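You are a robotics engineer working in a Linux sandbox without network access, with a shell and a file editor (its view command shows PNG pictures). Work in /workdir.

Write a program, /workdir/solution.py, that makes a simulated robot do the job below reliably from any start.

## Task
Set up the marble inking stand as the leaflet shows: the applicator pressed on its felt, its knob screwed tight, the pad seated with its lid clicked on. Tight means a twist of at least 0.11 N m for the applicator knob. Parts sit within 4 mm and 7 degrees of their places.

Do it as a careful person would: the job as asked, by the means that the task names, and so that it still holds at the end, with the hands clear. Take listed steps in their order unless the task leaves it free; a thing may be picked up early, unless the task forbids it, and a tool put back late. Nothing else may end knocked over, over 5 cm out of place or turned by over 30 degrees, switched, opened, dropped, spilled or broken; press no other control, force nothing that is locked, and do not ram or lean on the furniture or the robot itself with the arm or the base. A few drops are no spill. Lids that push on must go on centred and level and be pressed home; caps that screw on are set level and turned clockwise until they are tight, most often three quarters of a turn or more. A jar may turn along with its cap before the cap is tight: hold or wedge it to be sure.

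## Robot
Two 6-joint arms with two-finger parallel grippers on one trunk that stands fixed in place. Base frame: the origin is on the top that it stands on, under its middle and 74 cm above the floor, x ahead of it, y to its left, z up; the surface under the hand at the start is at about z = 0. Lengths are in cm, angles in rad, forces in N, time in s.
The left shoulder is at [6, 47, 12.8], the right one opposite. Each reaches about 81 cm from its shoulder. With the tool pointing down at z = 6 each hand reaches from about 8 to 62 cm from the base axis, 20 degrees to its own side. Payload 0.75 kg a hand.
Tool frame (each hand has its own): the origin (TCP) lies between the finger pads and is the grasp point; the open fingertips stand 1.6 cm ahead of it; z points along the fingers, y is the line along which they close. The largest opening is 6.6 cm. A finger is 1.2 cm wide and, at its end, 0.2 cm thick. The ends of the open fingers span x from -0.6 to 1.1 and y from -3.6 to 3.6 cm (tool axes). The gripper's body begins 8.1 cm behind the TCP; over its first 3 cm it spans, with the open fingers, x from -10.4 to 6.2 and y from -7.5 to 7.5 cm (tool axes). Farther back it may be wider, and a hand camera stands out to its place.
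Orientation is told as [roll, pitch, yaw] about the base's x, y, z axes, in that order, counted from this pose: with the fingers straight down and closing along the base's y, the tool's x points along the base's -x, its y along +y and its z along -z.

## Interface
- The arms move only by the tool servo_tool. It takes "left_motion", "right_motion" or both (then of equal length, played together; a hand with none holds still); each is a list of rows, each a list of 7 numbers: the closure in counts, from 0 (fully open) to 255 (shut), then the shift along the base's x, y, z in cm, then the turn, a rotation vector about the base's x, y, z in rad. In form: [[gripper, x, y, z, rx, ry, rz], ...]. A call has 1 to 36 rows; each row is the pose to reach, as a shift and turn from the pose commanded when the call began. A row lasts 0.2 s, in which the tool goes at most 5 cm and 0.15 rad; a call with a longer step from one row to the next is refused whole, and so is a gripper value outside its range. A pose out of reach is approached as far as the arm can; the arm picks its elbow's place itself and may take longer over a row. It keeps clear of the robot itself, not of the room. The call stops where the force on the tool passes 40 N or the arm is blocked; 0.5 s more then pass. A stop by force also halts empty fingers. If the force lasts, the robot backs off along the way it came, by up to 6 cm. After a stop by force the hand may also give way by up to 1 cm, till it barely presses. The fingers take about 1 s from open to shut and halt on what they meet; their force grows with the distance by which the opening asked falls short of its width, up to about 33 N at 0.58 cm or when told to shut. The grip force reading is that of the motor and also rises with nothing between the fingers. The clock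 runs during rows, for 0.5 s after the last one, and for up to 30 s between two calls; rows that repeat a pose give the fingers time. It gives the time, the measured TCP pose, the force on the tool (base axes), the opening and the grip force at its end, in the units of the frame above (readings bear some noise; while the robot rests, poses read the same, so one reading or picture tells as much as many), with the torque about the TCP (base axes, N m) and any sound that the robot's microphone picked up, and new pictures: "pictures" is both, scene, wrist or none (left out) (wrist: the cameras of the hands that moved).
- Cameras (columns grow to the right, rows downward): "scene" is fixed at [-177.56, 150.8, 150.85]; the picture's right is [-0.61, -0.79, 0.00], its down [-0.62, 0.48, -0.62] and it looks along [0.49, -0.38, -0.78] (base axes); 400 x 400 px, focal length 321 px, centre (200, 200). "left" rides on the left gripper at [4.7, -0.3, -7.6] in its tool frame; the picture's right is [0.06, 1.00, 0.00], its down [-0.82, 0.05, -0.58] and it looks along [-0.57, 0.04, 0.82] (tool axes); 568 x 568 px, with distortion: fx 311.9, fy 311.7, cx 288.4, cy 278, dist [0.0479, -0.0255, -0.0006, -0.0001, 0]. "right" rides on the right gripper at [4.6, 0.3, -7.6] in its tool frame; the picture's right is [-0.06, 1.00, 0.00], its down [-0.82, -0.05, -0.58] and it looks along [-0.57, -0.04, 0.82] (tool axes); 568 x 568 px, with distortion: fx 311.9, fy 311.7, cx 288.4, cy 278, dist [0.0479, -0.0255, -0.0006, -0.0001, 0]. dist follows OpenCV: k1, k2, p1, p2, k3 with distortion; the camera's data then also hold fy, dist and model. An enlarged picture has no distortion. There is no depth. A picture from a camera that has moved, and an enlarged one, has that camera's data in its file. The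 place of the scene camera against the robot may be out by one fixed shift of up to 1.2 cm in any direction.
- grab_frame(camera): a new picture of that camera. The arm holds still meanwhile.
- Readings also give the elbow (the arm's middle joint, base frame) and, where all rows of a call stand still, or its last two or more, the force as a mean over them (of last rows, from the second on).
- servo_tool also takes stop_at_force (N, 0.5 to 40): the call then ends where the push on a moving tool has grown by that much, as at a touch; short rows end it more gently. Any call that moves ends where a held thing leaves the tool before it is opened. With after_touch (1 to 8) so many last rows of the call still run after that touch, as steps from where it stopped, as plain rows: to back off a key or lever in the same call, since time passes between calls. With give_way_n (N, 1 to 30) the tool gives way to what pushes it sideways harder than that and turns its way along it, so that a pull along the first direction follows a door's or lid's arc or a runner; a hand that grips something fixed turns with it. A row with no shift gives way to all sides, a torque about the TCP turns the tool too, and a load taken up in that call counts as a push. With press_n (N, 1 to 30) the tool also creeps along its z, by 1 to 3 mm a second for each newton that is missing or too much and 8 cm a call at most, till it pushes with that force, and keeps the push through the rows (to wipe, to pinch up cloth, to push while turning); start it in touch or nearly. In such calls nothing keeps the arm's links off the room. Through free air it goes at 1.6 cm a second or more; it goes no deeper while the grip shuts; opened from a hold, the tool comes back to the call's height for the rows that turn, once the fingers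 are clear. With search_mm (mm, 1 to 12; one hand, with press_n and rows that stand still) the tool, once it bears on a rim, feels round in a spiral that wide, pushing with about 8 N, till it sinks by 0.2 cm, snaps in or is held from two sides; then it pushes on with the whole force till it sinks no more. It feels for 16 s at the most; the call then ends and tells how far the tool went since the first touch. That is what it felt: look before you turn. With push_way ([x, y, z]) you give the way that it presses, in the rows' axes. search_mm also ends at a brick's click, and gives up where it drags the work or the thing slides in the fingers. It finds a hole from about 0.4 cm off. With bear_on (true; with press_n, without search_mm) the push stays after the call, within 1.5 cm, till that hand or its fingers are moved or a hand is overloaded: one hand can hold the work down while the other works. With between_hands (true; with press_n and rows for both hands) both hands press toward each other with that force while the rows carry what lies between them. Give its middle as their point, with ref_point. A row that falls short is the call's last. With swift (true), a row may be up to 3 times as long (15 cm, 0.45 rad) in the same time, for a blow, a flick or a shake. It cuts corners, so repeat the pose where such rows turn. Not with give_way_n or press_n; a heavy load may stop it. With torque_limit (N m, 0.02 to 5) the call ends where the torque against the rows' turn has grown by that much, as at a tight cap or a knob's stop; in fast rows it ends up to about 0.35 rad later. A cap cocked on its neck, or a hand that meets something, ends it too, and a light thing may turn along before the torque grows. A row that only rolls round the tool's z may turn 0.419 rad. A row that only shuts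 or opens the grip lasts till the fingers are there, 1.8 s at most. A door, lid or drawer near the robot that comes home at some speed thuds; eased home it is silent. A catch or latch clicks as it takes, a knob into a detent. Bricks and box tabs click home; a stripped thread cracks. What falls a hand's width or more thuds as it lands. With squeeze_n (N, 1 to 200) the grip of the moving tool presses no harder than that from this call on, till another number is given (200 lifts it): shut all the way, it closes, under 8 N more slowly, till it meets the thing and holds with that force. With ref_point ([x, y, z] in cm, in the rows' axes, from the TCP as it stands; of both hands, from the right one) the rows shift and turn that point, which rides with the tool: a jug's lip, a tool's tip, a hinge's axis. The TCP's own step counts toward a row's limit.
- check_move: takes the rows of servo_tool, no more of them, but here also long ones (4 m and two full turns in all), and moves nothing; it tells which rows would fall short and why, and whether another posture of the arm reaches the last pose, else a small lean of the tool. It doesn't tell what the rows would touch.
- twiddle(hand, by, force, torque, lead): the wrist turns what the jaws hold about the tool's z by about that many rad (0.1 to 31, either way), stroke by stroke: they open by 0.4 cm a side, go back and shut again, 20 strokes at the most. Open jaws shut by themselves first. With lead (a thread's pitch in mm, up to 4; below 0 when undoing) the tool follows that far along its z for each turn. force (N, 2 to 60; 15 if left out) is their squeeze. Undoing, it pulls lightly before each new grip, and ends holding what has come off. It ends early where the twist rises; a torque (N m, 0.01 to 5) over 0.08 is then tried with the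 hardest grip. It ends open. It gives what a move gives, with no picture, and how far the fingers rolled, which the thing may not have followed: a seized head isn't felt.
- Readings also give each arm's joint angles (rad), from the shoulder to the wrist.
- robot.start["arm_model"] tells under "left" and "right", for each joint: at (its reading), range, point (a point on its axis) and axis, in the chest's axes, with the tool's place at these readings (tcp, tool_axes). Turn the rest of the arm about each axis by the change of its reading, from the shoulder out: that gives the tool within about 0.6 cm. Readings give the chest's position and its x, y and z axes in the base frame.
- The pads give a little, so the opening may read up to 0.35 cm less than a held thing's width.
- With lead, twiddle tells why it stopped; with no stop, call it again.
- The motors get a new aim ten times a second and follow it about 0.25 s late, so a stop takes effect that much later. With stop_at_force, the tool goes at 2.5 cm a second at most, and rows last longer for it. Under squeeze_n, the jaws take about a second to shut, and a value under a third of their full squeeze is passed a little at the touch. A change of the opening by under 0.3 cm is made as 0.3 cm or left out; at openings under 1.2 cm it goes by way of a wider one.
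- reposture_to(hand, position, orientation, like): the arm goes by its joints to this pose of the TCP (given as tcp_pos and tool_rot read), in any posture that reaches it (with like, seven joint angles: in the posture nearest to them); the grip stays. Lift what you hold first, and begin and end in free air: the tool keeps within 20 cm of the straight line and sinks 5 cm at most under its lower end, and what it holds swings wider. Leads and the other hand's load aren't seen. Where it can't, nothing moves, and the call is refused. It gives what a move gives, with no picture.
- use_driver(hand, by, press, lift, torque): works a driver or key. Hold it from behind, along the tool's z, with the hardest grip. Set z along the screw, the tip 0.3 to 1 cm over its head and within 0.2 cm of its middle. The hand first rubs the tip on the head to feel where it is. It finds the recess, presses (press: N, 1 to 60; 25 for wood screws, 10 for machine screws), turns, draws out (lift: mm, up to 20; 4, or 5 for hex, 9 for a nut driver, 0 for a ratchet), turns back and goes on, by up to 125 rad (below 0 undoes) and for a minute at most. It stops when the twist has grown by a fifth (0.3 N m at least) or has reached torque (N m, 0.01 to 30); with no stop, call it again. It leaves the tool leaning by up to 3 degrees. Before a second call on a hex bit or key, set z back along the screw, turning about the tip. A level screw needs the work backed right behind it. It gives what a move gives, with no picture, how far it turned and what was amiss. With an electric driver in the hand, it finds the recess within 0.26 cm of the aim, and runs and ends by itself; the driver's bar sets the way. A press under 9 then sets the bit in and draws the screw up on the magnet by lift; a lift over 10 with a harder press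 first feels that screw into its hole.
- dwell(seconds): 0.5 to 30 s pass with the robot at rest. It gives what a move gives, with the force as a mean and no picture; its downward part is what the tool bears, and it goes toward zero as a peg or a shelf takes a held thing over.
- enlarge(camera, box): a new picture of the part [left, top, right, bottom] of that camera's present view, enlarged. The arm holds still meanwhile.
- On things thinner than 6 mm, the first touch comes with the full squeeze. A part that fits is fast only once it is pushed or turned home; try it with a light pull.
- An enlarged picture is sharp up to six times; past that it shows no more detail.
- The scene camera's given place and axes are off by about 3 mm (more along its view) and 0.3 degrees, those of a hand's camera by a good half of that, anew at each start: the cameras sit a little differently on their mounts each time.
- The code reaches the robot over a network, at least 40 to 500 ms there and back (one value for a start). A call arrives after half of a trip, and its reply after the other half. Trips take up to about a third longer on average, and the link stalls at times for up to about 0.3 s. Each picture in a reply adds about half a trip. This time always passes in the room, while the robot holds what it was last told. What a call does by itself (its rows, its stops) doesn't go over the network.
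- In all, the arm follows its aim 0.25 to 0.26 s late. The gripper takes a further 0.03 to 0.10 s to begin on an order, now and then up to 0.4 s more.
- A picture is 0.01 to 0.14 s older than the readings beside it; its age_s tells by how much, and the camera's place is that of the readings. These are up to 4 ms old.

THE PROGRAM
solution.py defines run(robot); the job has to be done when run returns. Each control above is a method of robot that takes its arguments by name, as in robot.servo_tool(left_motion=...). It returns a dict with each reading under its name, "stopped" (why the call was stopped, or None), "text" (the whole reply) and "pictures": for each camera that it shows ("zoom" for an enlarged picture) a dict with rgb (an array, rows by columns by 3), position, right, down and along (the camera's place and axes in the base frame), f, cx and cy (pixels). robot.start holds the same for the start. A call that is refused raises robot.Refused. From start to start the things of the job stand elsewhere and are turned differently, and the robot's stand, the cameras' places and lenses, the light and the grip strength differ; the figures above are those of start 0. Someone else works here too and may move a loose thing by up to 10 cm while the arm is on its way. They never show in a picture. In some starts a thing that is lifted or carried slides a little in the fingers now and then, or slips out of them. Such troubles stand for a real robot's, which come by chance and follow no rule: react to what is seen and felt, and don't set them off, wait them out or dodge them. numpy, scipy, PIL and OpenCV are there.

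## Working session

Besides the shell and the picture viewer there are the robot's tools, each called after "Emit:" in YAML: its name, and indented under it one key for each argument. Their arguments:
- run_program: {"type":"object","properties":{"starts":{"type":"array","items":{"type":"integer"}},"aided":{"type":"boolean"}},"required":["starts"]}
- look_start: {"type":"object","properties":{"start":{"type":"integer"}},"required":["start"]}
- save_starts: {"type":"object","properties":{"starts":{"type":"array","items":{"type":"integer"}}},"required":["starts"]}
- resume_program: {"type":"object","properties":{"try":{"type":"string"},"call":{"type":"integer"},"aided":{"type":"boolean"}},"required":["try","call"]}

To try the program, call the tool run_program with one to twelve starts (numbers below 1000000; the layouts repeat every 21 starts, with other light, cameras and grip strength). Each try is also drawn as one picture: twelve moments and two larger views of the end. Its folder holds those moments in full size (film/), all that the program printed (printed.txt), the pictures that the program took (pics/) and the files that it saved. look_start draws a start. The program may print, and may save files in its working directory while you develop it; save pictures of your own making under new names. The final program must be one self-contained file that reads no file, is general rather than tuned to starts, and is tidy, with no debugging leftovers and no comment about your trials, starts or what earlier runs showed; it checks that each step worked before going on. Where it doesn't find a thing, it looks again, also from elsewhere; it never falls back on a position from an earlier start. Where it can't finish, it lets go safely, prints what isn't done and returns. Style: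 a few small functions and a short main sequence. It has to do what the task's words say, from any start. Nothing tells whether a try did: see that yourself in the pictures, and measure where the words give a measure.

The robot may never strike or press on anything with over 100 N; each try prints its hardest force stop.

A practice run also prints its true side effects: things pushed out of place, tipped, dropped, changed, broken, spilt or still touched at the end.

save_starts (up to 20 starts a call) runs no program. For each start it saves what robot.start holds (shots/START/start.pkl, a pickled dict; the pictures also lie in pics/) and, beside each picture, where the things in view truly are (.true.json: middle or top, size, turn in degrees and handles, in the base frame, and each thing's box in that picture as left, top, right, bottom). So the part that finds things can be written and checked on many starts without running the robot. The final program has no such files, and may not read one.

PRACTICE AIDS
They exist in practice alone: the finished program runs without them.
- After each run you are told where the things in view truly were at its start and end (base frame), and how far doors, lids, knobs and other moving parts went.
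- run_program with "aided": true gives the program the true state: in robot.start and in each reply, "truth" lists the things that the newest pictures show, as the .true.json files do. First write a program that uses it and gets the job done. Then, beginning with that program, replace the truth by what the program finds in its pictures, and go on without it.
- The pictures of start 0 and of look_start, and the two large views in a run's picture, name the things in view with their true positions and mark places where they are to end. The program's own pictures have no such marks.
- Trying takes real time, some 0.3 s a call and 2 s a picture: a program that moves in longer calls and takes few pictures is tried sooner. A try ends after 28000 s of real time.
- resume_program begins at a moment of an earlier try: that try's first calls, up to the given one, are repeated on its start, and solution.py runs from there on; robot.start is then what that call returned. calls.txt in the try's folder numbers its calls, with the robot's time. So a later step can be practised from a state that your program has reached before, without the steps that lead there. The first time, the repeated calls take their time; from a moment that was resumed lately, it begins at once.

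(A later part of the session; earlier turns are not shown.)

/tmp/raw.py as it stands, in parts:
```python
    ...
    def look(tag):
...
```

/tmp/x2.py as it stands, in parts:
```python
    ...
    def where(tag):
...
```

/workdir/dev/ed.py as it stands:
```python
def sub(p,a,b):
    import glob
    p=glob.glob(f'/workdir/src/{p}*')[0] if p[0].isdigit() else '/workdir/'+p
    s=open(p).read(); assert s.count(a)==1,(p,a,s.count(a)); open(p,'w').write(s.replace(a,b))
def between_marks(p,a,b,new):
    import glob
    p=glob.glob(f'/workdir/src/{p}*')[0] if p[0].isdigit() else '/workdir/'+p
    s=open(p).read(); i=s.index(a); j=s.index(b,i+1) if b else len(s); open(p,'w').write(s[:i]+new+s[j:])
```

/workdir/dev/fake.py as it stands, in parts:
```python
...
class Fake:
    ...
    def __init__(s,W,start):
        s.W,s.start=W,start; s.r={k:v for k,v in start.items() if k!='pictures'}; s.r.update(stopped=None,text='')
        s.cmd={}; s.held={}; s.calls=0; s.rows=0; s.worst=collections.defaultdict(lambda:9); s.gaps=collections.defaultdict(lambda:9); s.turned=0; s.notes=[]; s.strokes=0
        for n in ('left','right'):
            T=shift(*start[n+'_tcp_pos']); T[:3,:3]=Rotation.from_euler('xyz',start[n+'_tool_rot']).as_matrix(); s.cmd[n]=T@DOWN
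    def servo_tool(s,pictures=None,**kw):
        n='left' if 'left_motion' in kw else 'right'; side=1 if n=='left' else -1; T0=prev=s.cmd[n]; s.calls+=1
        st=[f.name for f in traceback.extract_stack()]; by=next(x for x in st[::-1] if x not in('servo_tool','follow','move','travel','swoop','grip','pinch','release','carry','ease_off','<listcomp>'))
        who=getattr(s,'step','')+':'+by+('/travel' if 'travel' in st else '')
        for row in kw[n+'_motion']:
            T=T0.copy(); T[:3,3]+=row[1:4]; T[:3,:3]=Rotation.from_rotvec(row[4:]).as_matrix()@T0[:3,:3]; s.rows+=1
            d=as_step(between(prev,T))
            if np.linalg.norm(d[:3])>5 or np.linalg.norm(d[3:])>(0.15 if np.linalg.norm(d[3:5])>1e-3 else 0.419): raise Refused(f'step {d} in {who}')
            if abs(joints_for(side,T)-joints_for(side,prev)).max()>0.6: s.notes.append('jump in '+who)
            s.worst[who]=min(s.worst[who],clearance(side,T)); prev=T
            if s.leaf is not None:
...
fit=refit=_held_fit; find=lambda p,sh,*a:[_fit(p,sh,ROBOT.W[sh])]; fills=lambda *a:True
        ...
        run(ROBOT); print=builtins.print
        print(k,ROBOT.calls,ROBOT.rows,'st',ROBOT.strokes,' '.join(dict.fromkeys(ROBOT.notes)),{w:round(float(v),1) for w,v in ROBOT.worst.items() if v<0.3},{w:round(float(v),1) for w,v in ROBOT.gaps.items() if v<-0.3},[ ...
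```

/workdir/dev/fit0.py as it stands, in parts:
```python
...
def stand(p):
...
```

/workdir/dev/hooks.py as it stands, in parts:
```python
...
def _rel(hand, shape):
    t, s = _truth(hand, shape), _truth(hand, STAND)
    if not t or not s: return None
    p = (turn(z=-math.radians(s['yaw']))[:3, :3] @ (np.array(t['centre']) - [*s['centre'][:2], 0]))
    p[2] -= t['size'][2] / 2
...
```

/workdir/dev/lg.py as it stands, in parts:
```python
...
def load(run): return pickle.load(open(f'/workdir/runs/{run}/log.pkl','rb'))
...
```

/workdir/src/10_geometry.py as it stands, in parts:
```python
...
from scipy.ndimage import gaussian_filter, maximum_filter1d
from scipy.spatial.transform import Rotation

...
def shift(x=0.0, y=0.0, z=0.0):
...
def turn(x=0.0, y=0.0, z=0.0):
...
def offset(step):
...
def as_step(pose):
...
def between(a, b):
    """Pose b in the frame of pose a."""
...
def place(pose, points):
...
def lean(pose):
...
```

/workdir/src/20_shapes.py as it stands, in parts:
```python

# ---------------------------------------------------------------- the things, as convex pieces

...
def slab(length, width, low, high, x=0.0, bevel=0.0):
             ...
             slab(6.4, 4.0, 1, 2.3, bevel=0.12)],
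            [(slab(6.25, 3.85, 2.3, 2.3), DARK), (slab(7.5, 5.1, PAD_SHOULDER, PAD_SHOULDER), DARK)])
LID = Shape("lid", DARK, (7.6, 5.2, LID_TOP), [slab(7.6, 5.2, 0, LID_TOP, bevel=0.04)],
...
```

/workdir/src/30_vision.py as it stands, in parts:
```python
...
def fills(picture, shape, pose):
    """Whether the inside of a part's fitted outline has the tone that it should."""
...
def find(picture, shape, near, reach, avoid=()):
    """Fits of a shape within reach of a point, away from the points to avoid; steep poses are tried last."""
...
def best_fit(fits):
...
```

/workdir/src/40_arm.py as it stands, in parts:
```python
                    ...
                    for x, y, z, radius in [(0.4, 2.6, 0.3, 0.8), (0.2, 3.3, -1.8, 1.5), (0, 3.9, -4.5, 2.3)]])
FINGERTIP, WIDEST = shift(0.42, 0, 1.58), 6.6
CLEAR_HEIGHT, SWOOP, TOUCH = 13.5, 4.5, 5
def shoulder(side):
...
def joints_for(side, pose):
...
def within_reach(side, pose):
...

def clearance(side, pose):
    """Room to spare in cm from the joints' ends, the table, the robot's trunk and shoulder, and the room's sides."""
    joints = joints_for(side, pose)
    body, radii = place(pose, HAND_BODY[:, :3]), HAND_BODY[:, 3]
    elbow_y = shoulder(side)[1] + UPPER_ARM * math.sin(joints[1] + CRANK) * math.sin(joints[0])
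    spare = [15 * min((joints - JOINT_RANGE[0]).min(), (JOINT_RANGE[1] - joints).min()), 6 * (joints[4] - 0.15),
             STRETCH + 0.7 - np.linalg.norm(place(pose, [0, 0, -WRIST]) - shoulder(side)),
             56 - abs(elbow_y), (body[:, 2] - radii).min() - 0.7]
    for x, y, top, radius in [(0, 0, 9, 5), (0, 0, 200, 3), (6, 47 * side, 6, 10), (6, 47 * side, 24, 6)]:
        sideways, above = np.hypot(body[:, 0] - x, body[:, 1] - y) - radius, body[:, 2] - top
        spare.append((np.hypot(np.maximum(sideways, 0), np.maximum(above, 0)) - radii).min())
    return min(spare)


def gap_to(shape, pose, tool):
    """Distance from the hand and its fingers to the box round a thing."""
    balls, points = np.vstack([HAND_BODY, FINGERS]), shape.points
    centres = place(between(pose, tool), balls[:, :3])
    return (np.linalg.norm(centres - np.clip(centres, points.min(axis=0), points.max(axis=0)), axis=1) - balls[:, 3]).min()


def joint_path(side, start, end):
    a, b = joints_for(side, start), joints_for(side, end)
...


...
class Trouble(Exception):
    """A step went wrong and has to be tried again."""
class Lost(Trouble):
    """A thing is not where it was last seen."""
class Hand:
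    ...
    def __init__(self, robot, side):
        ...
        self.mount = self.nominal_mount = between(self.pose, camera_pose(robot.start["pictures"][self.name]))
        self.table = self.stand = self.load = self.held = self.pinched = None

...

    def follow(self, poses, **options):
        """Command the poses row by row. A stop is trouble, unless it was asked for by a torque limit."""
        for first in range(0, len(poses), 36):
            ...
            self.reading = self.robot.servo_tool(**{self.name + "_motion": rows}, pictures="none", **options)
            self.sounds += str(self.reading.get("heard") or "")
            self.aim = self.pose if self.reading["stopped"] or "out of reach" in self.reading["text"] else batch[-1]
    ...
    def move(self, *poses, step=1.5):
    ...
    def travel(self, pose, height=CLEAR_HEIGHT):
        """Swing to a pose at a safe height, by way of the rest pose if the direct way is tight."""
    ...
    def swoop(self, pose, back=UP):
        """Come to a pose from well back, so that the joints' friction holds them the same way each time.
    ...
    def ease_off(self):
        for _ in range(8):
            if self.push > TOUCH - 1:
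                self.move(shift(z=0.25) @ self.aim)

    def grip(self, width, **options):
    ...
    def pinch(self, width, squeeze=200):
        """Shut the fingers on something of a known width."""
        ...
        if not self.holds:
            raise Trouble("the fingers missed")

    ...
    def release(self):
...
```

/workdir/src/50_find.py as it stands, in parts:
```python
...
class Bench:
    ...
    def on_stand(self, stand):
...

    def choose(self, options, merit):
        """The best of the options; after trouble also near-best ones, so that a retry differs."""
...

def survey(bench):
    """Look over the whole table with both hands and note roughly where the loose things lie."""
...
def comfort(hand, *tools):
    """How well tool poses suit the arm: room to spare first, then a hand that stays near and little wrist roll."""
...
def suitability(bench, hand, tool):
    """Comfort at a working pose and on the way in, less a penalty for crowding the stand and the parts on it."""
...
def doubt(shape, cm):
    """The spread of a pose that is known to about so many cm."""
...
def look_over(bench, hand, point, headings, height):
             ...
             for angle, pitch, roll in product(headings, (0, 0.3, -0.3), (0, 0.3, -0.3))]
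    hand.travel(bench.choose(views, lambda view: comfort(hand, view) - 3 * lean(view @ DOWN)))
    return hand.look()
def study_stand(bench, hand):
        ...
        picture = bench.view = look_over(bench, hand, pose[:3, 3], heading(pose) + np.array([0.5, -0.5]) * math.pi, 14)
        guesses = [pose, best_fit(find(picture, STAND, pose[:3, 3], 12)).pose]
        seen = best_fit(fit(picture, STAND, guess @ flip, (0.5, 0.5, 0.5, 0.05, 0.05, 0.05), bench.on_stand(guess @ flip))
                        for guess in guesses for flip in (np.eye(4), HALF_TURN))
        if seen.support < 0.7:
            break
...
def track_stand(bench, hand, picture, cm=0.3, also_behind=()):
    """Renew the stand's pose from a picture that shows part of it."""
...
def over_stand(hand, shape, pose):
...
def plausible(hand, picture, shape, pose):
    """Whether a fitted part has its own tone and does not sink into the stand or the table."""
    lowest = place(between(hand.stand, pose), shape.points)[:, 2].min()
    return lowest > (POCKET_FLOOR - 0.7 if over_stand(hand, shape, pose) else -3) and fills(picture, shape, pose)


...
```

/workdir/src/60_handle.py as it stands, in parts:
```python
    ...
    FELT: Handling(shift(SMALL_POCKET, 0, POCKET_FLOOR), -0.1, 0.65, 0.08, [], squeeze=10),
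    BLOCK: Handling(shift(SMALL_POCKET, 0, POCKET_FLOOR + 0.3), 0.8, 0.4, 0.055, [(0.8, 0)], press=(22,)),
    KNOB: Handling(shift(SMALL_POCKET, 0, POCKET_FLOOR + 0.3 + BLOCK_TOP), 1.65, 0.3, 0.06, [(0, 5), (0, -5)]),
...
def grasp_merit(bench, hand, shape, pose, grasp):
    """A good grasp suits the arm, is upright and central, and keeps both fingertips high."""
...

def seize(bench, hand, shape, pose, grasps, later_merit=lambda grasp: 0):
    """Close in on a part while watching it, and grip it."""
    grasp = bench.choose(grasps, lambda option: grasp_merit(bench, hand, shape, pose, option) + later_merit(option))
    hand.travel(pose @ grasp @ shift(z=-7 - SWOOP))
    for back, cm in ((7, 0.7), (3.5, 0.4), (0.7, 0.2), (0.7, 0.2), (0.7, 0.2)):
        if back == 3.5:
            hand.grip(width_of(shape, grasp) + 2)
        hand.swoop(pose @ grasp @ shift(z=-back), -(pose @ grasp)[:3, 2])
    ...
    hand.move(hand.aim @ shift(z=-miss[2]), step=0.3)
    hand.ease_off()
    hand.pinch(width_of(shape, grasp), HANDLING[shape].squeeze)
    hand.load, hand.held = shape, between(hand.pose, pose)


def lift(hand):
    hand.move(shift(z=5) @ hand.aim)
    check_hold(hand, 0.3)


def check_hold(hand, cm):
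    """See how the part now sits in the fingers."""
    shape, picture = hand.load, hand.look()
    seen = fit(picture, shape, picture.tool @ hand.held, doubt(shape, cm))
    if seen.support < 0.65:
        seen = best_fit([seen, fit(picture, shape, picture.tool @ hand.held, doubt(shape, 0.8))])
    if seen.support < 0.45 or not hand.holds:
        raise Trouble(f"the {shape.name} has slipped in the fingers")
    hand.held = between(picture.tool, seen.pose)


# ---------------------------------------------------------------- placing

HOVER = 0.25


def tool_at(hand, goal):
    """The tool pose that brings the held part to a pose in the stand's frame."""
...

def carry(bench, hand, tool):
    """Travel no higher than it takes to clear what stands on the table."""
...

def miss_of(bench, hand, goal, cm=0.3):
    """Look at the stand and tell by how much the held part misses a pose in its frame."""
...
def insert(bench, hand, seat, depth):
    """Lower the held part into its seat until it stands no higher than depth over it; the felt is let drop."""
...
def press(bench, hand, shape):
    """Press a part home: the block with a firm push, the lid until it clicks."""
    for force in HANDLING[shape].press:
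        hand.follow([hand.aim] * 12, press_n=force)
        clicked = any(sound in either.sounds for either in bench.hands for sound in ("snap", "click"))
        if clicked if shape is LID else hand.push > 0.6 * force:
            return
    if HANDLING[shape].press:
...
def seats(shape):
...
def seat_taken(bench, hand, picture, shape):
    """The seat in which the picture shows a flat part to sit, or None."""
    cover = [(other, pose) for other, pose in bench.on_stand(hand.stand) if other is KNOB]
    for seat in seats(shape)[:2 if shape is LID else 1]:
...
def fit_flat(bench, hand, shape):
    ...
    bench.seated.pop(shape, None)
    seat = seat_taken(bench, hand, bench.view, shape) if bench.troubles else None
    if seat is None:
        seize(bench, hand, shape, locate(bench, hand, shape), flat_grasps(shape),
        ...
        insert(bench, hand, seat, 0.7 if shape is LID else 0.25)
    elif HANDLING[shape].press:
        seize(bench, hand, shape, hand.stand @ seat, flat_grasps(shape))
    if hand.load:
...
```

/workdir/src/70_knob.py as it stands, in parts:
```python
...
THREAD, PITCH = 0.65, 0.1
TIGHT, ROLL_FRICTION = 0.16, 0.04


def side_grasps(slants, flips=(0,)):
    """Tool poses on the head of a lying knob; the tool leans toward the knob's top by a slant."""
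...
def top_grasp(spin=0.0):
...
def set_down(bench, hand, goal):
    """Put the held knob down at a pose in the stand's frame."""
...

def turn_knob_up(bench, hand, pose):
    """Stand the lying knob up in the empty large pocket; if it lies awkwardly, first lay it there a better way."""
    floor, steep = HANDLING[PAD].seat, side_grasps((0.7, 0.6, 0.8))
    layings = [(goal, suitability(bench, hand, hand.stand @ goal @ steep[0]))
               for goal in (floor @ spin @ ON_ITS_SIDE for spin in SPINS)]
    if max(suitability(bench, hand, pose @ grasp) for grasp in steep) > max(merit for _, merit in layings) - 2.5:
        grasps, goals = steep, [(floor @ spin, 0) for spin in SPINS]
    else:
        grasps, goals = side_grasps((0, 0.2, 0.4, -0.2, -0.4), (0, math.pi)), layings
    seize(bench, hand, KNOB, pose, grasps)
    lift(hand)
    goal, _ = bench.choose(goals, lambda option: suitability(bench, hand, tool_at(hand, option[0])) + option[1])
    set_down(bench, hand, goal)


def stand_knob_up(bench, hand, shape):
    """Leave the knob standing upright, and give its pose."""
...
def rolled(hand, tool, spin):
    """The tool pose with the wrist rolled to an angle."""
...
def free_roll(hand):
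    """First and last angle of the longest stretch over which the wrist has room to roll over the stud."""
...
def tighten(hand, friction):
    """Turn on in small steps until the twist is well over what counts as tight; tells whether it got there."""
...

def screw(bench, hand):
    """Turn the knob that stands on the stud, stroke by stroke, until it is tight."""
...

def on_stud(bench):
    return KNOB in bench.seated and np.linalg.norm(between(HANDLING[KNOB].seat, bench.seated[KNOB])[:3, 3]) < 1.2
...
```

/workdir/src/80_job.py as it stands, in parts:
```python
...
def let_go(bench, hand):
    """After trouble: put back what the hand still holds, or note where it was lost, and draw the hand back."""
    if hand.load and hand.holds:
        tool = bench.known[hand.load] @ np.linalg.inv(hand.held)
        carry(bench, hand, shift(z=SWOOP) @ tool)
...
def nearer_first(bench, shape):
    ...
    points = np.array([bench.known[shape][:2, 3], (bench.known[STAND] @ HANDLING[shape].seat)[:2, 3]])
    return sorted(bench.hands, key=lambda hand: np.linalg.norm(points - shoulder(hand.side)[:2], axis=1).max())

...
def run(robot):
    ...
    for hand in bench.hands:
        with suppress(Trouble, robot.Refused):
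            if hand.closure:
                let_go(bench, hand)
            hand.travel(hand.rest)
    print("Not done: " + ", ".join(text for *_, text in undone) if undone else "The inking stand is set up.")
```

```bash
cd /workdir && python3 - <<'E'
import sys; sys.path.insert(0,'dev')
from ed import *
sub('20','[(slab(6.25, 3.85, 2.3, 2.3), DARK), (slab(7.5, 5.1, PAD_SHOULDER, PAD_SHOULDER), DARK)])','[(slab(7.5, 5.1, PAD_SHOULDER, PAD_SHOULDER), DARK)])')
sub('10','from scipy.spatial.transform','from scipy.spatial.distance import cdist\nfrom scipy.spatial.transform')
# ---- arm
sub('40','''FINGERTIP, WIDEST =''','''HAND = np.vstack([HAND_BODY, FINGERS])
FINGERTIP, WIDEST =''')
between_marks('40','def clearance','def joint_path','''def clearance(side, pose):
    """Room to spare in cm from the joints' ends, the table, the robot's trunk and shoulder, and the room's sides."""
    joints = joints_for(side, pose)
    centres, radii = place(pose, HAND[:, :3]), HAND[:, 3]
    elbow_y = shoulder(side)[1] + UPPER_ARM * math.sin(joints[1] + CRANK) * math.sin(joints[0])
    spare = [15 * min((joints - JOINT_RANGE[0]).min(), (JOINT_RANGE[1] - joints).min()), 6 * (joints[4] - 0.15),
             STRETCH + 0.7 - np.linalg.norm(place(pose, [0, 0, -WRIST]) - shoulder(side)),
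             56 - abs(elbow_y), (centres[:, 2] - radii)[:len(HAND_BODY)].min() - 0.7]
    for x, y, top, radius in [(0, 0, 9, 5), (0, 0, 200, 3), (6, 47 * side, 8.3, 11.7), (6, 47 * side, 24, 5.5)]:
        sideways, above = np.hypot(centres[:, 0] - x, centres[:, 1] - y) - radius, centres[:, 2] - top
        outside = np.hypot(np.maximum(sideways, 0), np.maximum(above, 0))
        spare.append((outside + np.minimum(np.maximum(sideways, above), 0) - radii).min())
    return min(spare)


def gap_to(shape, pose, tool):
    """Distance from the hand and its fingers to the box round a thing."""
    centres, points = place(between(pose, tool), HAND[:, :3]), shape.points
    return (np.linalg.norm(centres - np.clip(centres, points.min(axis=0), points.max(axis=0)), axis=1) - HAND[:, 3]).min()


''')
sub('40','self.table = self.stand = self.load = self.held = self.pinched = None','self.table = self.stand = self.load = self.grasp = self.held = self.pinched = None')
between_marks('40','    def follow(','            self.sounds +=','''    def motion(self, poses):
        return {self.name + "_motion": [[self.closure, *(pose[:3, 3] - self.aim[:3, 3]).round(4).tolist(),
                                         *as_step(pose @ np.linalg.inv(self.aim))[3:].round(5).tolist()] for pose in poses]}

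    def reaches(self, pose):
        return "fall short" not in self.robot.check_move(**self.motion([pose]))["text"]

    def follow(self, poses, **options):
        """Command the poses row by row. A stop is trouble, unless it was asked for by a torque limit."""
        for first in range(0, len(poses), 36):
            batch = [within_reach(self.side, pose) for pose in poses[first:first + 36]]
            self.reading = self.robot.servo_tool(**self.motion(batch), pictures="none", **options)
''')
sub('40','''        for _ in range(8):
            if self.push > TOUCH - 1:
                self.move(shift(z=0.25) @ self.aim)
''','''        """Take back the command until the tool no longer leans on anything."""
        for _ in range(14):
            if self.push > TOUCH - 1:
                self.move(shift(z=0.25) @ self.aim)
                self.aim = self.pose
''')
sub('40','raise Trouble("the fingers missed")','raise Lost("the fingers missed")')
# ---- find
between_marks('50','    def choose(','def survey','''    def rank(self, options, merit):
        """The options, best first; after trouble near-best ones get a turn too, so that a retry differs."""
        return sorted(options, key=lambda option: -merit(option) - 0.3 * min(self.troubles, 3) * self.random.random())


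''')
sub('50','hand.travel(bench.choose(views, lambda view: comfort(hand, view) - 3 * lean(view @ DOWN)))','hand.travel(bench.rank(views, lambda view: comfort(hand, view) - 3 * lean(view @ DOWN))[0])')
sub('50','''        guesses = [pose, best_fit(find(picture, STAND, pose[:3, 3], 12)).pose]
        seen = best_fit(fit(picture, STAND, guess @ flip, (0.5, 0.5, 0.5, 0.05, 0.05, 0.05), bench.on_stand(guess @ flip))
                        for guess in guesses for flip in (np.eye(4), HALF_TURN))
''','''        found = best_fit(find(picture, STAND, pose[:3, 3], 12)).pose
        guesses = [guess for guess in (pose, found, found @ HALF_TURN) if guess[:3, 0] @ pose[:3, 0] > 0 or not bench.seated]
        seen = best_fit(fit(picture, STAND, guess, (0.5, 0.5, 0.5, 0.05, 0.05, 0.05), bench.on_stand(guess))
                        for guess in guesses)
''')
sub('50','''    lowest = place(between(hand.stand, pose), shape.points)[:, 2].min()
    return lowest > (POCKET_FLOOR - 0.7 if over_stand(hand, shape, pose) else -3) and fills(picture, shape, pose)
''','''    floor = POCKET_FLOOR - 0.7 if over_stand(hand, shape, pose) and shape.tone != WOOD else -3
    return place(between(hand.stand, pose), shape.points)[:, 2].min() > floor and fills(picture, shape, pose)
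''')
# ---- handling
sub('60','press=(22,)','press=(30, 30)')
between_marks('60','def seize','    for back, cm in ((7, 0.7)','''def seize(bench, hand, shape, pose, grasps, later_merit=lambda grasp: 0):
    """Close in on a part while watching it, and grip it."""
    for grasp in bench.rank(grasps, lambda option: grasp_merit(bench, hand, shape, pose, option) + later_merit(option))[:6]:
        hand.travel(pose @ grasp @ shift(z=-7 - SWOOP))
        if hand.reaches(pose @ grasp):
            break
''')
sub('60','hand.load, hand.held = shape, between(hand.pose, pose)','hand.load, hand.grasp, hand.held = shape, grasp, between(hand.pose, pose)')
between_marks('60','def lift','# -------','''def lift(hand):
    hand.move(shift(z=4) @ hand.aim)
    check_hold(hand, 0.3)


def check_hold(hand, cm):
    """See how the part now sits in the fingers: they keep it centred and square, but it can slide and pitch."""
    shape, picture = hand.load, hand.look()
    guess = picture.tool @ offset(as_step(hand.held @ hand.grasp) * [1, 0, 1, 0, 1, 0]) @ np.linalg.inv(hand.grasp)
    across = abs(hand.grasp[:3, 1])
    freedom = np.r_[1 - 0.8 * across, 0.3 + 0.7 * across]
    seen = fit(picture, shape, guess, doubt(shape, cm) * freedom)
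    if seen.support < 0.65:
        seen = best_fit([seen, fit(picture, shape, guess, doubt(shape, 0.8) * freedom)])
    if seen.support < 0.45 or not hand.holds:
        raise Trouble(f"the {shape.name} has slipped in the fingers")
    hand.held = between(picture.tool, seen.pose)


''')
sub('60','HOVER = 0.25\n','''HOVER, BOARD_TOP, HEADROOM = 0.25, 0.8, 3.0
DETOURS = [np.zeros(2)] + [far * turn(z=k * math.pi / 4)[:2, 0] for far in (5, 10) for k in range(8)]
''')
between_marks('60','def carry','def miss_of','''def obstacles(bench, hand):
    """Upright cylinders (x, y, top, radius) round the boards and the things on the table."""
    loose = [(shape, shift(z=BOARD_TOP) @ pose) for shape, pose in bench.known.items()
             if shape not in (STAND, hand.load, *bench.seated)]
    clouds = [place(pose, shape.points) for shape, pose in [(STAND, hand.stand), *bench.on_stand(hand.stand), *loose]]
    return np.array([[0, 0, BOARD_TOP, 100]] + [
        [*cloud.mean(axis=0)[:2], cloud[:, 2].max(), np.linalg.norm((cloud - cloud.mean(axis=0))[:, :2], axis=1).max()]
        for cloud in clouds])


def skim(hand, way, things):
    """The way at the least heights at which the hand and its load clear the things, rising in good time."""
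    balls = np.vstack([HAND, np.pad(place(hand.held, hand.load.points[::7]), ((0, 0), (0, 1)))])
    centres, spots = np.array([place(tool, balls[:, :3]) for tool in way])[:, :, None], np.array(way)[:, :3, 3]
    near = np.linalg.norm(centres[..., :2] - things[:, :2], axis=-1) < balls[:, 3:] + things[:, 3] + 1.5
    rises = np.where(near, things[:, 2] + HEADROOM + balls[:, 3:] - centres[..., 2], -np.inf).max(axis=(1, 2))
    heights = (spots[:, 2] + rises - cdist(spots[:, :2], spots[:, :2])).max(axis=1)
    return [shift(z=height - tool[2, 3]) @ tool for height, tool in zip(heights, way)]


def carry(bench, hand, end):
    """Carry the held part low, round other things rather than over them, so that a slip does no harm."""
    direct, things = [hand.aim, *joint_path(hand.side, hand.aim, end)], obstacles(bench, hand)
    bulges = np.sin(np.linspace(0, math.pi, len(direct)))
    ways = [(skim(hand, [shift(*bulge * detour) @ tool for bulge, tool in zip(bulges, direct)], things), detour)
            for detour in DETOURS]
    way, _ = max(ways, key=lambda option: comfort(hand, *option[0][::2]) - np.array(option[0])[:, 2, 3].mean()
                 - 0.08 * np.linalg.norm(option[1]))
    hand.move(*way, end, step=2.5)


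''')
sub('60','''    for force in HANDLING[shape].press:
        hand.follow([hand.aim] * 12, press_n=force)
        clicked = any(sound in either.sounds for either in bench.hands for sound in ("snap", "click"))
        if clicked if shape is LID else hand.push > 0.6 * force:
''','''    for force in HANDLING[shape].press:
        hand.follow([hand.aim] * 25, press_n=force)
        clicked = any(sound in either.sounds for either in bench.hands for sound in ("snap", "click"))
        if clicked if shape is LID else hand.push > 0.9 * force:
''')
between_marks('60','    cover = [(other','    return None','''    cover = [(KNOB, hand.stand @ bench.seated.get(KNOB, HANDLING[KNOB].seat))]
    for seat in seats(shape)[:2 if shape is LID else 1]:
        seen = fit(picture, shape, hand.stand @ seat, doubt(shape, 0.13), cover)
        miss = as_step(between(hand.stand @ seat, seen.pose))
        if (seen.support > 0.6 and np.linalg.norm(miss[:2]) < 0.35 and -0.8 < miss[2] < 0.35
                and np.linalg.norm(miss[3:]) < 0.1 and fills(picture, shape, seen.pose)):
            return seat
''')
sub('60','''    seat = seat_taken(bench, hand, bench.view, shape) if bench.troubles else None
''','''    last_seen_there = bench.troubles and over_stand(hand, shape, bench.known[shape])
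    seat = seat_taken(bench, hand, bench.view, shape) if last_seen_there else None
''')
sub('60','    elif HANDLING[shape].press:\n        seize','    elif shape is not FELT:\n        seize')
# ---- knob
between_marks('70','def turn_knob_up','def stand_knob_up','''def turn_knob_up(bench, hand, pose):
    """Stand the lying knob up in the empty large pocket; if it lies awkwardly, first lay it there a better way."""
    floor, steep = HANDLING[PAD].seat, side_grasps((0.7, 0.6, 0.8))
    seize(bench, hand, KNOB, pose, steep + side_grasps((0, 0.2, 0.4, -0.2, -0.4), (0, math.pi)) + END_GRASPS,
          lambda grasp: 4.5 * any(grasp is option for option in steep))
    lift(hand)
    upright = any(hand.grasp is option for option in steep)

    def merit(goal):
        next_grasp = 0 if upright else suitability(bench, hand, hand.stand @ goal @ steep[0])
        return suitability(bench, hand, tool_at(hand, goal)) + next_grasp

    set_down(bench, hand, bench.rank([floor @ spin @ (np.eye(4) if upright else ON_ITS_SIDE) for spin in SPINS], merit)[0])


''')
sub('70','''TIGHT, ROLL_FRICTION = 0.16, 0.04
''','''TIGHT, ROLL_FRICTION = 0.16, 0.04
END_GRASPS = [shift(z=KNOB_TOP / 2) @ turn(z=pitch) @ turn(y=-math.pi / 2) @ turn(z=flip * math.pi) @ DOWN
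              @ shift(z=0.4) @ np.linalg.inv(FINGERTIP) for pitch in (0, 0.25, -0.25, 0.5, -0.5) for flip in (0.5, -0.5)]
''')
between_marks('70','def screw','def on_stud','''def regrip(hand, pose, roll):
    """Take the knob on the stud anew: centred, and no lower than its head, or the fingers would prise the block up."""
    tool = rolled(hand, hand.stand @ pose @ shift(z=0.3) @ top_grasp(), roll)
    for _ in range(5):
        hand.swoop(tool, hand.stand[:3, 2])
        miss = between(tool, hand.pose)[:3, 3]
        if np.linalg.norm(miss[:2]) < 0.13 and abs(miss[2]) < 0.25:
            break
    hand.pinch(KNOB.size[1])


def screw(bench, hand):
    """Turn the knob that stands on the stud, stroke by stroke, until it is tight."""
    seat, (first, last) = HANDLING[KNOB].seat, free_roll(hand)
    frictions, height = [ROLL_FRICTION], between(seat, bench.seated[KNOB])[2, 3]
    while height > -3 * PITCH:
        pose, stroke = shift(z=max(0, height)) @ seat, max(last - 0.6 - first, (last - first) / 2)
        if hand.holds:
            stroke = min(stroke, 2)
        else:
            hand.travel(shift(z=SWOOP) @ rolled(hand, hand.stand @ pose @ top_grasp(), first), 0)
            if len(frictions) == 1:
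                track_stand(bench, hand, hand.look(), 0.8)
            del bench.seated[KNOB]
            regrip(hand, pose, first)
        bench.seated[KNOB] = pose
        hand.follow([shift(z=-0.04 * angle) @ hand.aim @ turn(z=angle)
                     for angle in np.linspace(0, stroke, math.ceil(stroke / 0.14) + 1)[1:]], torque_limit=0.1)
        friction = np.median(frictions)
        if (hand.reading["stopped"] or hand.twist - friction > 0.08) and tighten(hand, friction):
            return
        frictions.append(hand.twist)
        height -= PITCH * stroke / (2 * math.pi)
        hand.grip(KNOB.size[1] + 1.7)
    raise Trouble("the knob does not get tight")


''')
# ---- job
sub('80','''    if hand.load and hand.holds:
''','''    hand.ease_off()
    if hand.load and hand.holds:
''')
sub('80','''np.linalg.norm(points - shoulder(hand.side)[:2], axis=1).max())''','''max(np.linalg.norm(points - shoulder(hand.side)[:2], axis=1) - [4, 0]))''')
sub('80','''        with suppress(Trouble, robot.Refused):
            if hand.closure:
                let_go(bench, hand)
            hand.travel(hand.rest)
''','''        with suppress(Trouble, robot.Refused):
            if hand.closure:
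                let_go(bench, hand)
        with suppress(Trouble, robot.Refused):
            if hand.closure:
                hand.release()
            hand.travel(hand.rest)
''')
sub('dev/fake.py','''    def servo_tool(s,''','''    def check_move(s,**kw): return {'text':'every row is in reach'}
    def servo_tool(s,''')
sub('dev/fake.py',"who=getattr(s,'step','')+':'+by+('/travel' if 'travel' in st else '')","who=getattr(s,'step','')+':'+by+('/travel' if 'travel' in st else '/carry' if 'carry' in st else '')\n        if 'carry' in st and n in s.held: s.H[s.step]=s.H.get(s.step,[])+[place(T0@s.held[n][1],s.held[n][0].points)[:,2].min()+r[3] for r in kw[n+'_motion']]")
sub('dev/fake.py',"s.cmd={}; s.held={};","s.cmd={}; s.H={}; s.held={};")
sub('dev/fake.py',"' '.join(dict.fromkeys(ROBOT.notes)),","' '.join(dict.fromkeys(ROBOT.notes)),'H',' '.join(f'{np.mean(v):.0f}/{max(v):.0f}' for v in ROBOT.H.values()),")
E
(python3 dev/fake.py 0 1 2 3 4 5 6 7 8 9 > /tmp/f1.txt 2>&1 & python3 dev/fake.py 10 11 12 13 14 15 16 17 18 19 > /tmp/f2.txt 2>&1; wait); cat /tmp/f1.txt /tmp/f2.txt | cut -c1-260
```

```text
0 194 2448 st 9 fL0 kL14 kL28 bL9 kR0 pR0 lR0 H 5/7 6/14 5/7 5/8 6/11 {} {} []
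1 173 2125 st 9 fL0 kL36 bL0 kL0 pR0 lR0 H 5/7 6/11 5/7 5/7 5/8 {} {} []
2 194 2419 st 9 fL0 kL0 kL28 bL0 kR0 pR9 lR0 H 5/7 6/14 5/7 5/7 5/8 {} {} []
3 190 2311 st 9 fL0 kL23 kL28 bL0 kL0 pR0 lR0 H 5/7 6/14 5/7 5/7 5/8 {} {} []
4 191 2318 st 9 fL0 kL32 kL28 bL0 kR0 pR0 lR0 H 5/7 6/14 5/7 5/7 5/8 {} {} []
5 178 2214 st 9 fL0 kL34 bL0 kR0 pR0 lR0 H 5/7 6/13 4/7 5/7 6/8 {} {} []
6 194 2435 st 9 fL0 kL14 kL28 bL0 kL0 pL9 lR9 H 5/7 6/14 5/7 5/9 5/8 {'pad:look_over/travel': -4.2, 'pad:seize/travel': -1.5, 'pad:seize': -0.4} {} []
7 187 2214 st 13 fL0 kL34 bL0 kR0 pR0 lR9 H 5/7 6/11 5/7 5/7 5/8 {} {} []
8 194 2377 st 9 fL0 kL14 kL28 bL0 kL0 pR0 lR0 H 5/7 6/14 5/7 5/7 5/8 {} {} []
9 207 2565 st 13 fR0 kR11 kR28 bR0 kL0 pL0 lL9 H 5/7 6/14 5/7 5/7 5/8 {} {} []
10 194 2408 st 9 fL0 kL29 kL28 bL9 kL0 pR0 lR0 H 5/7 6/13 4/7 5/7 5/8 {} {} []
11 177 2213 st 9 fL0 kL34 bL0 kR0 pR0 lR9 H 5/7 6/11 5/7 5/7 6/8 {} {} []
12 173 2146 st 9 fL0 kL36 bL0 kR0 pR0 lR0 H 5/7 6/11 5/7 5/7 5/8 {} {} []
13 174 2133 st 9 fL0 kL34 bL0 kL0 pR9 lR0 H 5/7 6/11 5/7 4/7 6/8 {} {} []
14 177 2199 st 9 fL0 kL34 bL0 kR0 pR0 lR0 H 5/7 6/11 5/7 5/7 5/11 {} {} []
15 195 2478 st 9 fL0 kL11 kL28 bL0 kR0 pR0 lR0 H 5/7 6/14 4/7 7/11 7/11 {} {} []
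16 178 2286 st 9 fL0 kL36 bL0 kR0 pR9 lR0 H 6/7 6/11 5/7 7/11 6/11 {} {} []
17 191 2336 st 9 fL0 kL0 kL28 bL0 pR0 lR0 H 5/7 6/14 5/7 5/7 5/8 {} {} []
18 195 2391 st 9 fL0 kL14 kL28 bL0 kR0 pR0 lR0 H 5/7 5/14 4/7 5/7 5/8 {} {} []
19 174 2109 st 9 fL0 kL34 bL0 kL0 pR0 lR0 H 5/7 6/11 5/7 5/7 5/8 {} {} []
```

```bash
cd /workdir; wc -l src/*.py
```

```text
   56 src/10_geometry.py
   63 src/20_shapes.py
  239 src/30_vision.py
  197 src/40_arm.py
  134 src/50_find.py
  235 src/60_handle.py
  158 src/70_knob.py
   67 src/80_job.py
 1149 total
```

```bash
cd /workdir; cat src/10_geometry.py src/20_shapes.py
```

```text
import math
from contextlib import suppress
from dataclasses import dataclass, field
from itertools import groupby, product

import cv2
import numpy as np
from scipy.ndimage import gaussian_filter, maximum_filter1d
from scipy.spatial.distance import cdist
from scipy.spatial.transform import Rotation

UP = np.array([0.0, 0.0, 1.0])


# ---------------------------------------------------------------- poses (4 x 4, cm and rad)

def shift(x=0.0, y=0.0, z=0.0):
    pose = np.eye(4)
    pose[:3, 3] = x, y, z
    return pose


def turn(x=0.0, y=0.0, z=0.0):
    pose = np.eye(4)
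    pose[:3, :3] = Rotation.from_rotvec([x, y, z]).as_matrix()
    return pose


def offset(step):
    return shift(*step[:3]) @ turn(*step[3:])


def as_step(pose):
    return np.r_[pose[:3, 3], Rotation.from_matrix(pose[:3, :3]).as_rotvec()]


def between(a, b):
    """Pose b in the frame of pose a."""
    return np.linalg.inv(a) @ b


def place(pose, points):
    return np.asarray(points, float) @ pose[:3, :3].T + pose[:3, 3]


def heading(pose):
    return math.atan2(pose[1, 0], pose[0, 0])


def lean(pose):
    return math.acos(np.clip(pose[2, 2], -1, 1))


DOWN = turn(y=math.pi)
HALF_TURN = turn(z=math.pi)



# ---------------------------------------------------------------- the things, as convex pieces

# Weights on log R, G, B that make a piece stand out from the table.
WHITE, DARK, WOOD, STEEL = (0, 0.2, 0.8), (-0.3, -0.7, 0), (2.2, -2.4, 0), (-1.5, 0, 1.5)


def slab(length, width, low, high, x=0.0, bevel=0.0):
    corners = np.array(list(product((-1, 1), repeat=3)), float)
    half = np.array([length, width, high - low]) / 2 - bevel
    rounding = np.array([d for d in product((0, 1), repeat=3) if any(d)], float)
    rounding *= bevel / np.linalg.norm(rounding, axis=1, keepdims=True)
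    return (corners[:, None] * (half + rounding)).reshape(-1, 3) + [x, 0, (low + high) / 2]


def turned(*profile):
    angles = np.linspace(0, 2 * math.pi, 40, endpoint=False)
    return np.array([[r * math.cos(a), r * math.sin(a), z] for r, z in profile for a in angles])


@dataclass(eq=False)
class Shape:
    """Solid pieces that give the outline, and marks on top of them; z = 0 is the underside."""
    name: str
    tone: tuple
    size: tuple
    pieces: list
    marks: list = field(default_factory=list)

    @property
    def points(self):
        return np.vstack(self.pieces + [cloud for cloud, _ in self.marks])


STAND_TOP, POCKET_FLOOR, SMALL_POCKET, LARGE_POCKET = 2.1, 1.45, -4.7, 3.6
BLOCK_TOP, STUD_TOP, PAD_SHOULDER, LID_TOP = 2.0, 2.95, 1.35, 1.3
KNOB_MIDDLE, KNOB_HEAD, KNOB_TOP = 2.1, 2.7, 3.8

STAND = Shape("stand", WHITE, (17.6, 9.6, STAND_TOP),
              [np.vstack([turned((0.8, STAND_TOP)) + [8 * a, 4 * b, 0] for a in (-1, 1) for b in (-1, 1)])],
              [(slab(5.76, 3.76, STAND_TOP, STAND_TOP, SMALL_POCKET), DARK),
               (slab(7.76, 5.36, STAND_TOP, STAND_TOP, LARGE_POCKET), DARK)])
FELT = Shape("felt", WHITE, (5.4, 3.4, 0.3), [slab(5.4, 3.4, 0, 0.3, bevel=0.1)])
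BLOCK = Shape("block", WOOD, (5.6, 3.6, BLOCK_TOP), [slab(5.6, 3.6, 0, BLOCK_TOP, bevel=0.08)],
              [(turned((0.3, BLOCK_TOP), (0.3, STUD_TOP)), STEEL)])
PAD = Shape("pad", DARK, (7.6, 5.2, 2.3),
            [slab(7.6, 5.2, 0, PAD_SHOULDER, bevel=0.12), slab(7.2, 4.8, 1, 1.9, bevel=0.08),
             slab(6.4, 4.0, 1, 2.3, bevel=0.12)],
            [(slab(7.5, 5.1, PAD_SHOULDER, PAD_SHOULDER), DARK)])
LID = Shape("lid", DARK, (7.6, 5.2, LID_TOP), [slab(7.6, 5.2, 0, LID_TOP, bevel=0.04)],
            [(slab(5.3, 4.25, LID_TOP, LID_TOP, 0.67), WHITE)])
KNOB = Shape("knob", WOOD, (3.5, 2.7, 2.8),
             [turned((0.98, 0), (1.0, 0.3), (0.77, 0.8)), turned((0.77, 0.8), (0.77, 1.38)),
              turned((0.77, 1.38), (1.09, 1.75), (1.3, 2.07), (1.39, 2.45), (1.4, 2.7), (1.36, 3.1), (1.2, 3.5),
                     (0.95, KNOB_TOP))])
ON_ITS_SIDE = shift(z=1.4) @ turn(y=1.46) @ shift(z=-KNOB_MIDDLE)


def finger(width, side):
    """Tip corners (near and far from the camera) and a point up each of their edges, in the tool frame."""
    points = np.array([[0.94, 0, 1.58], [-0.11, 0, 1.58], [1.57, 2.3, -2.4], [-1.81, 0.47, -2.97]])
    return (points + [0, width / 2, 0]) * [1, side, 1]
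```

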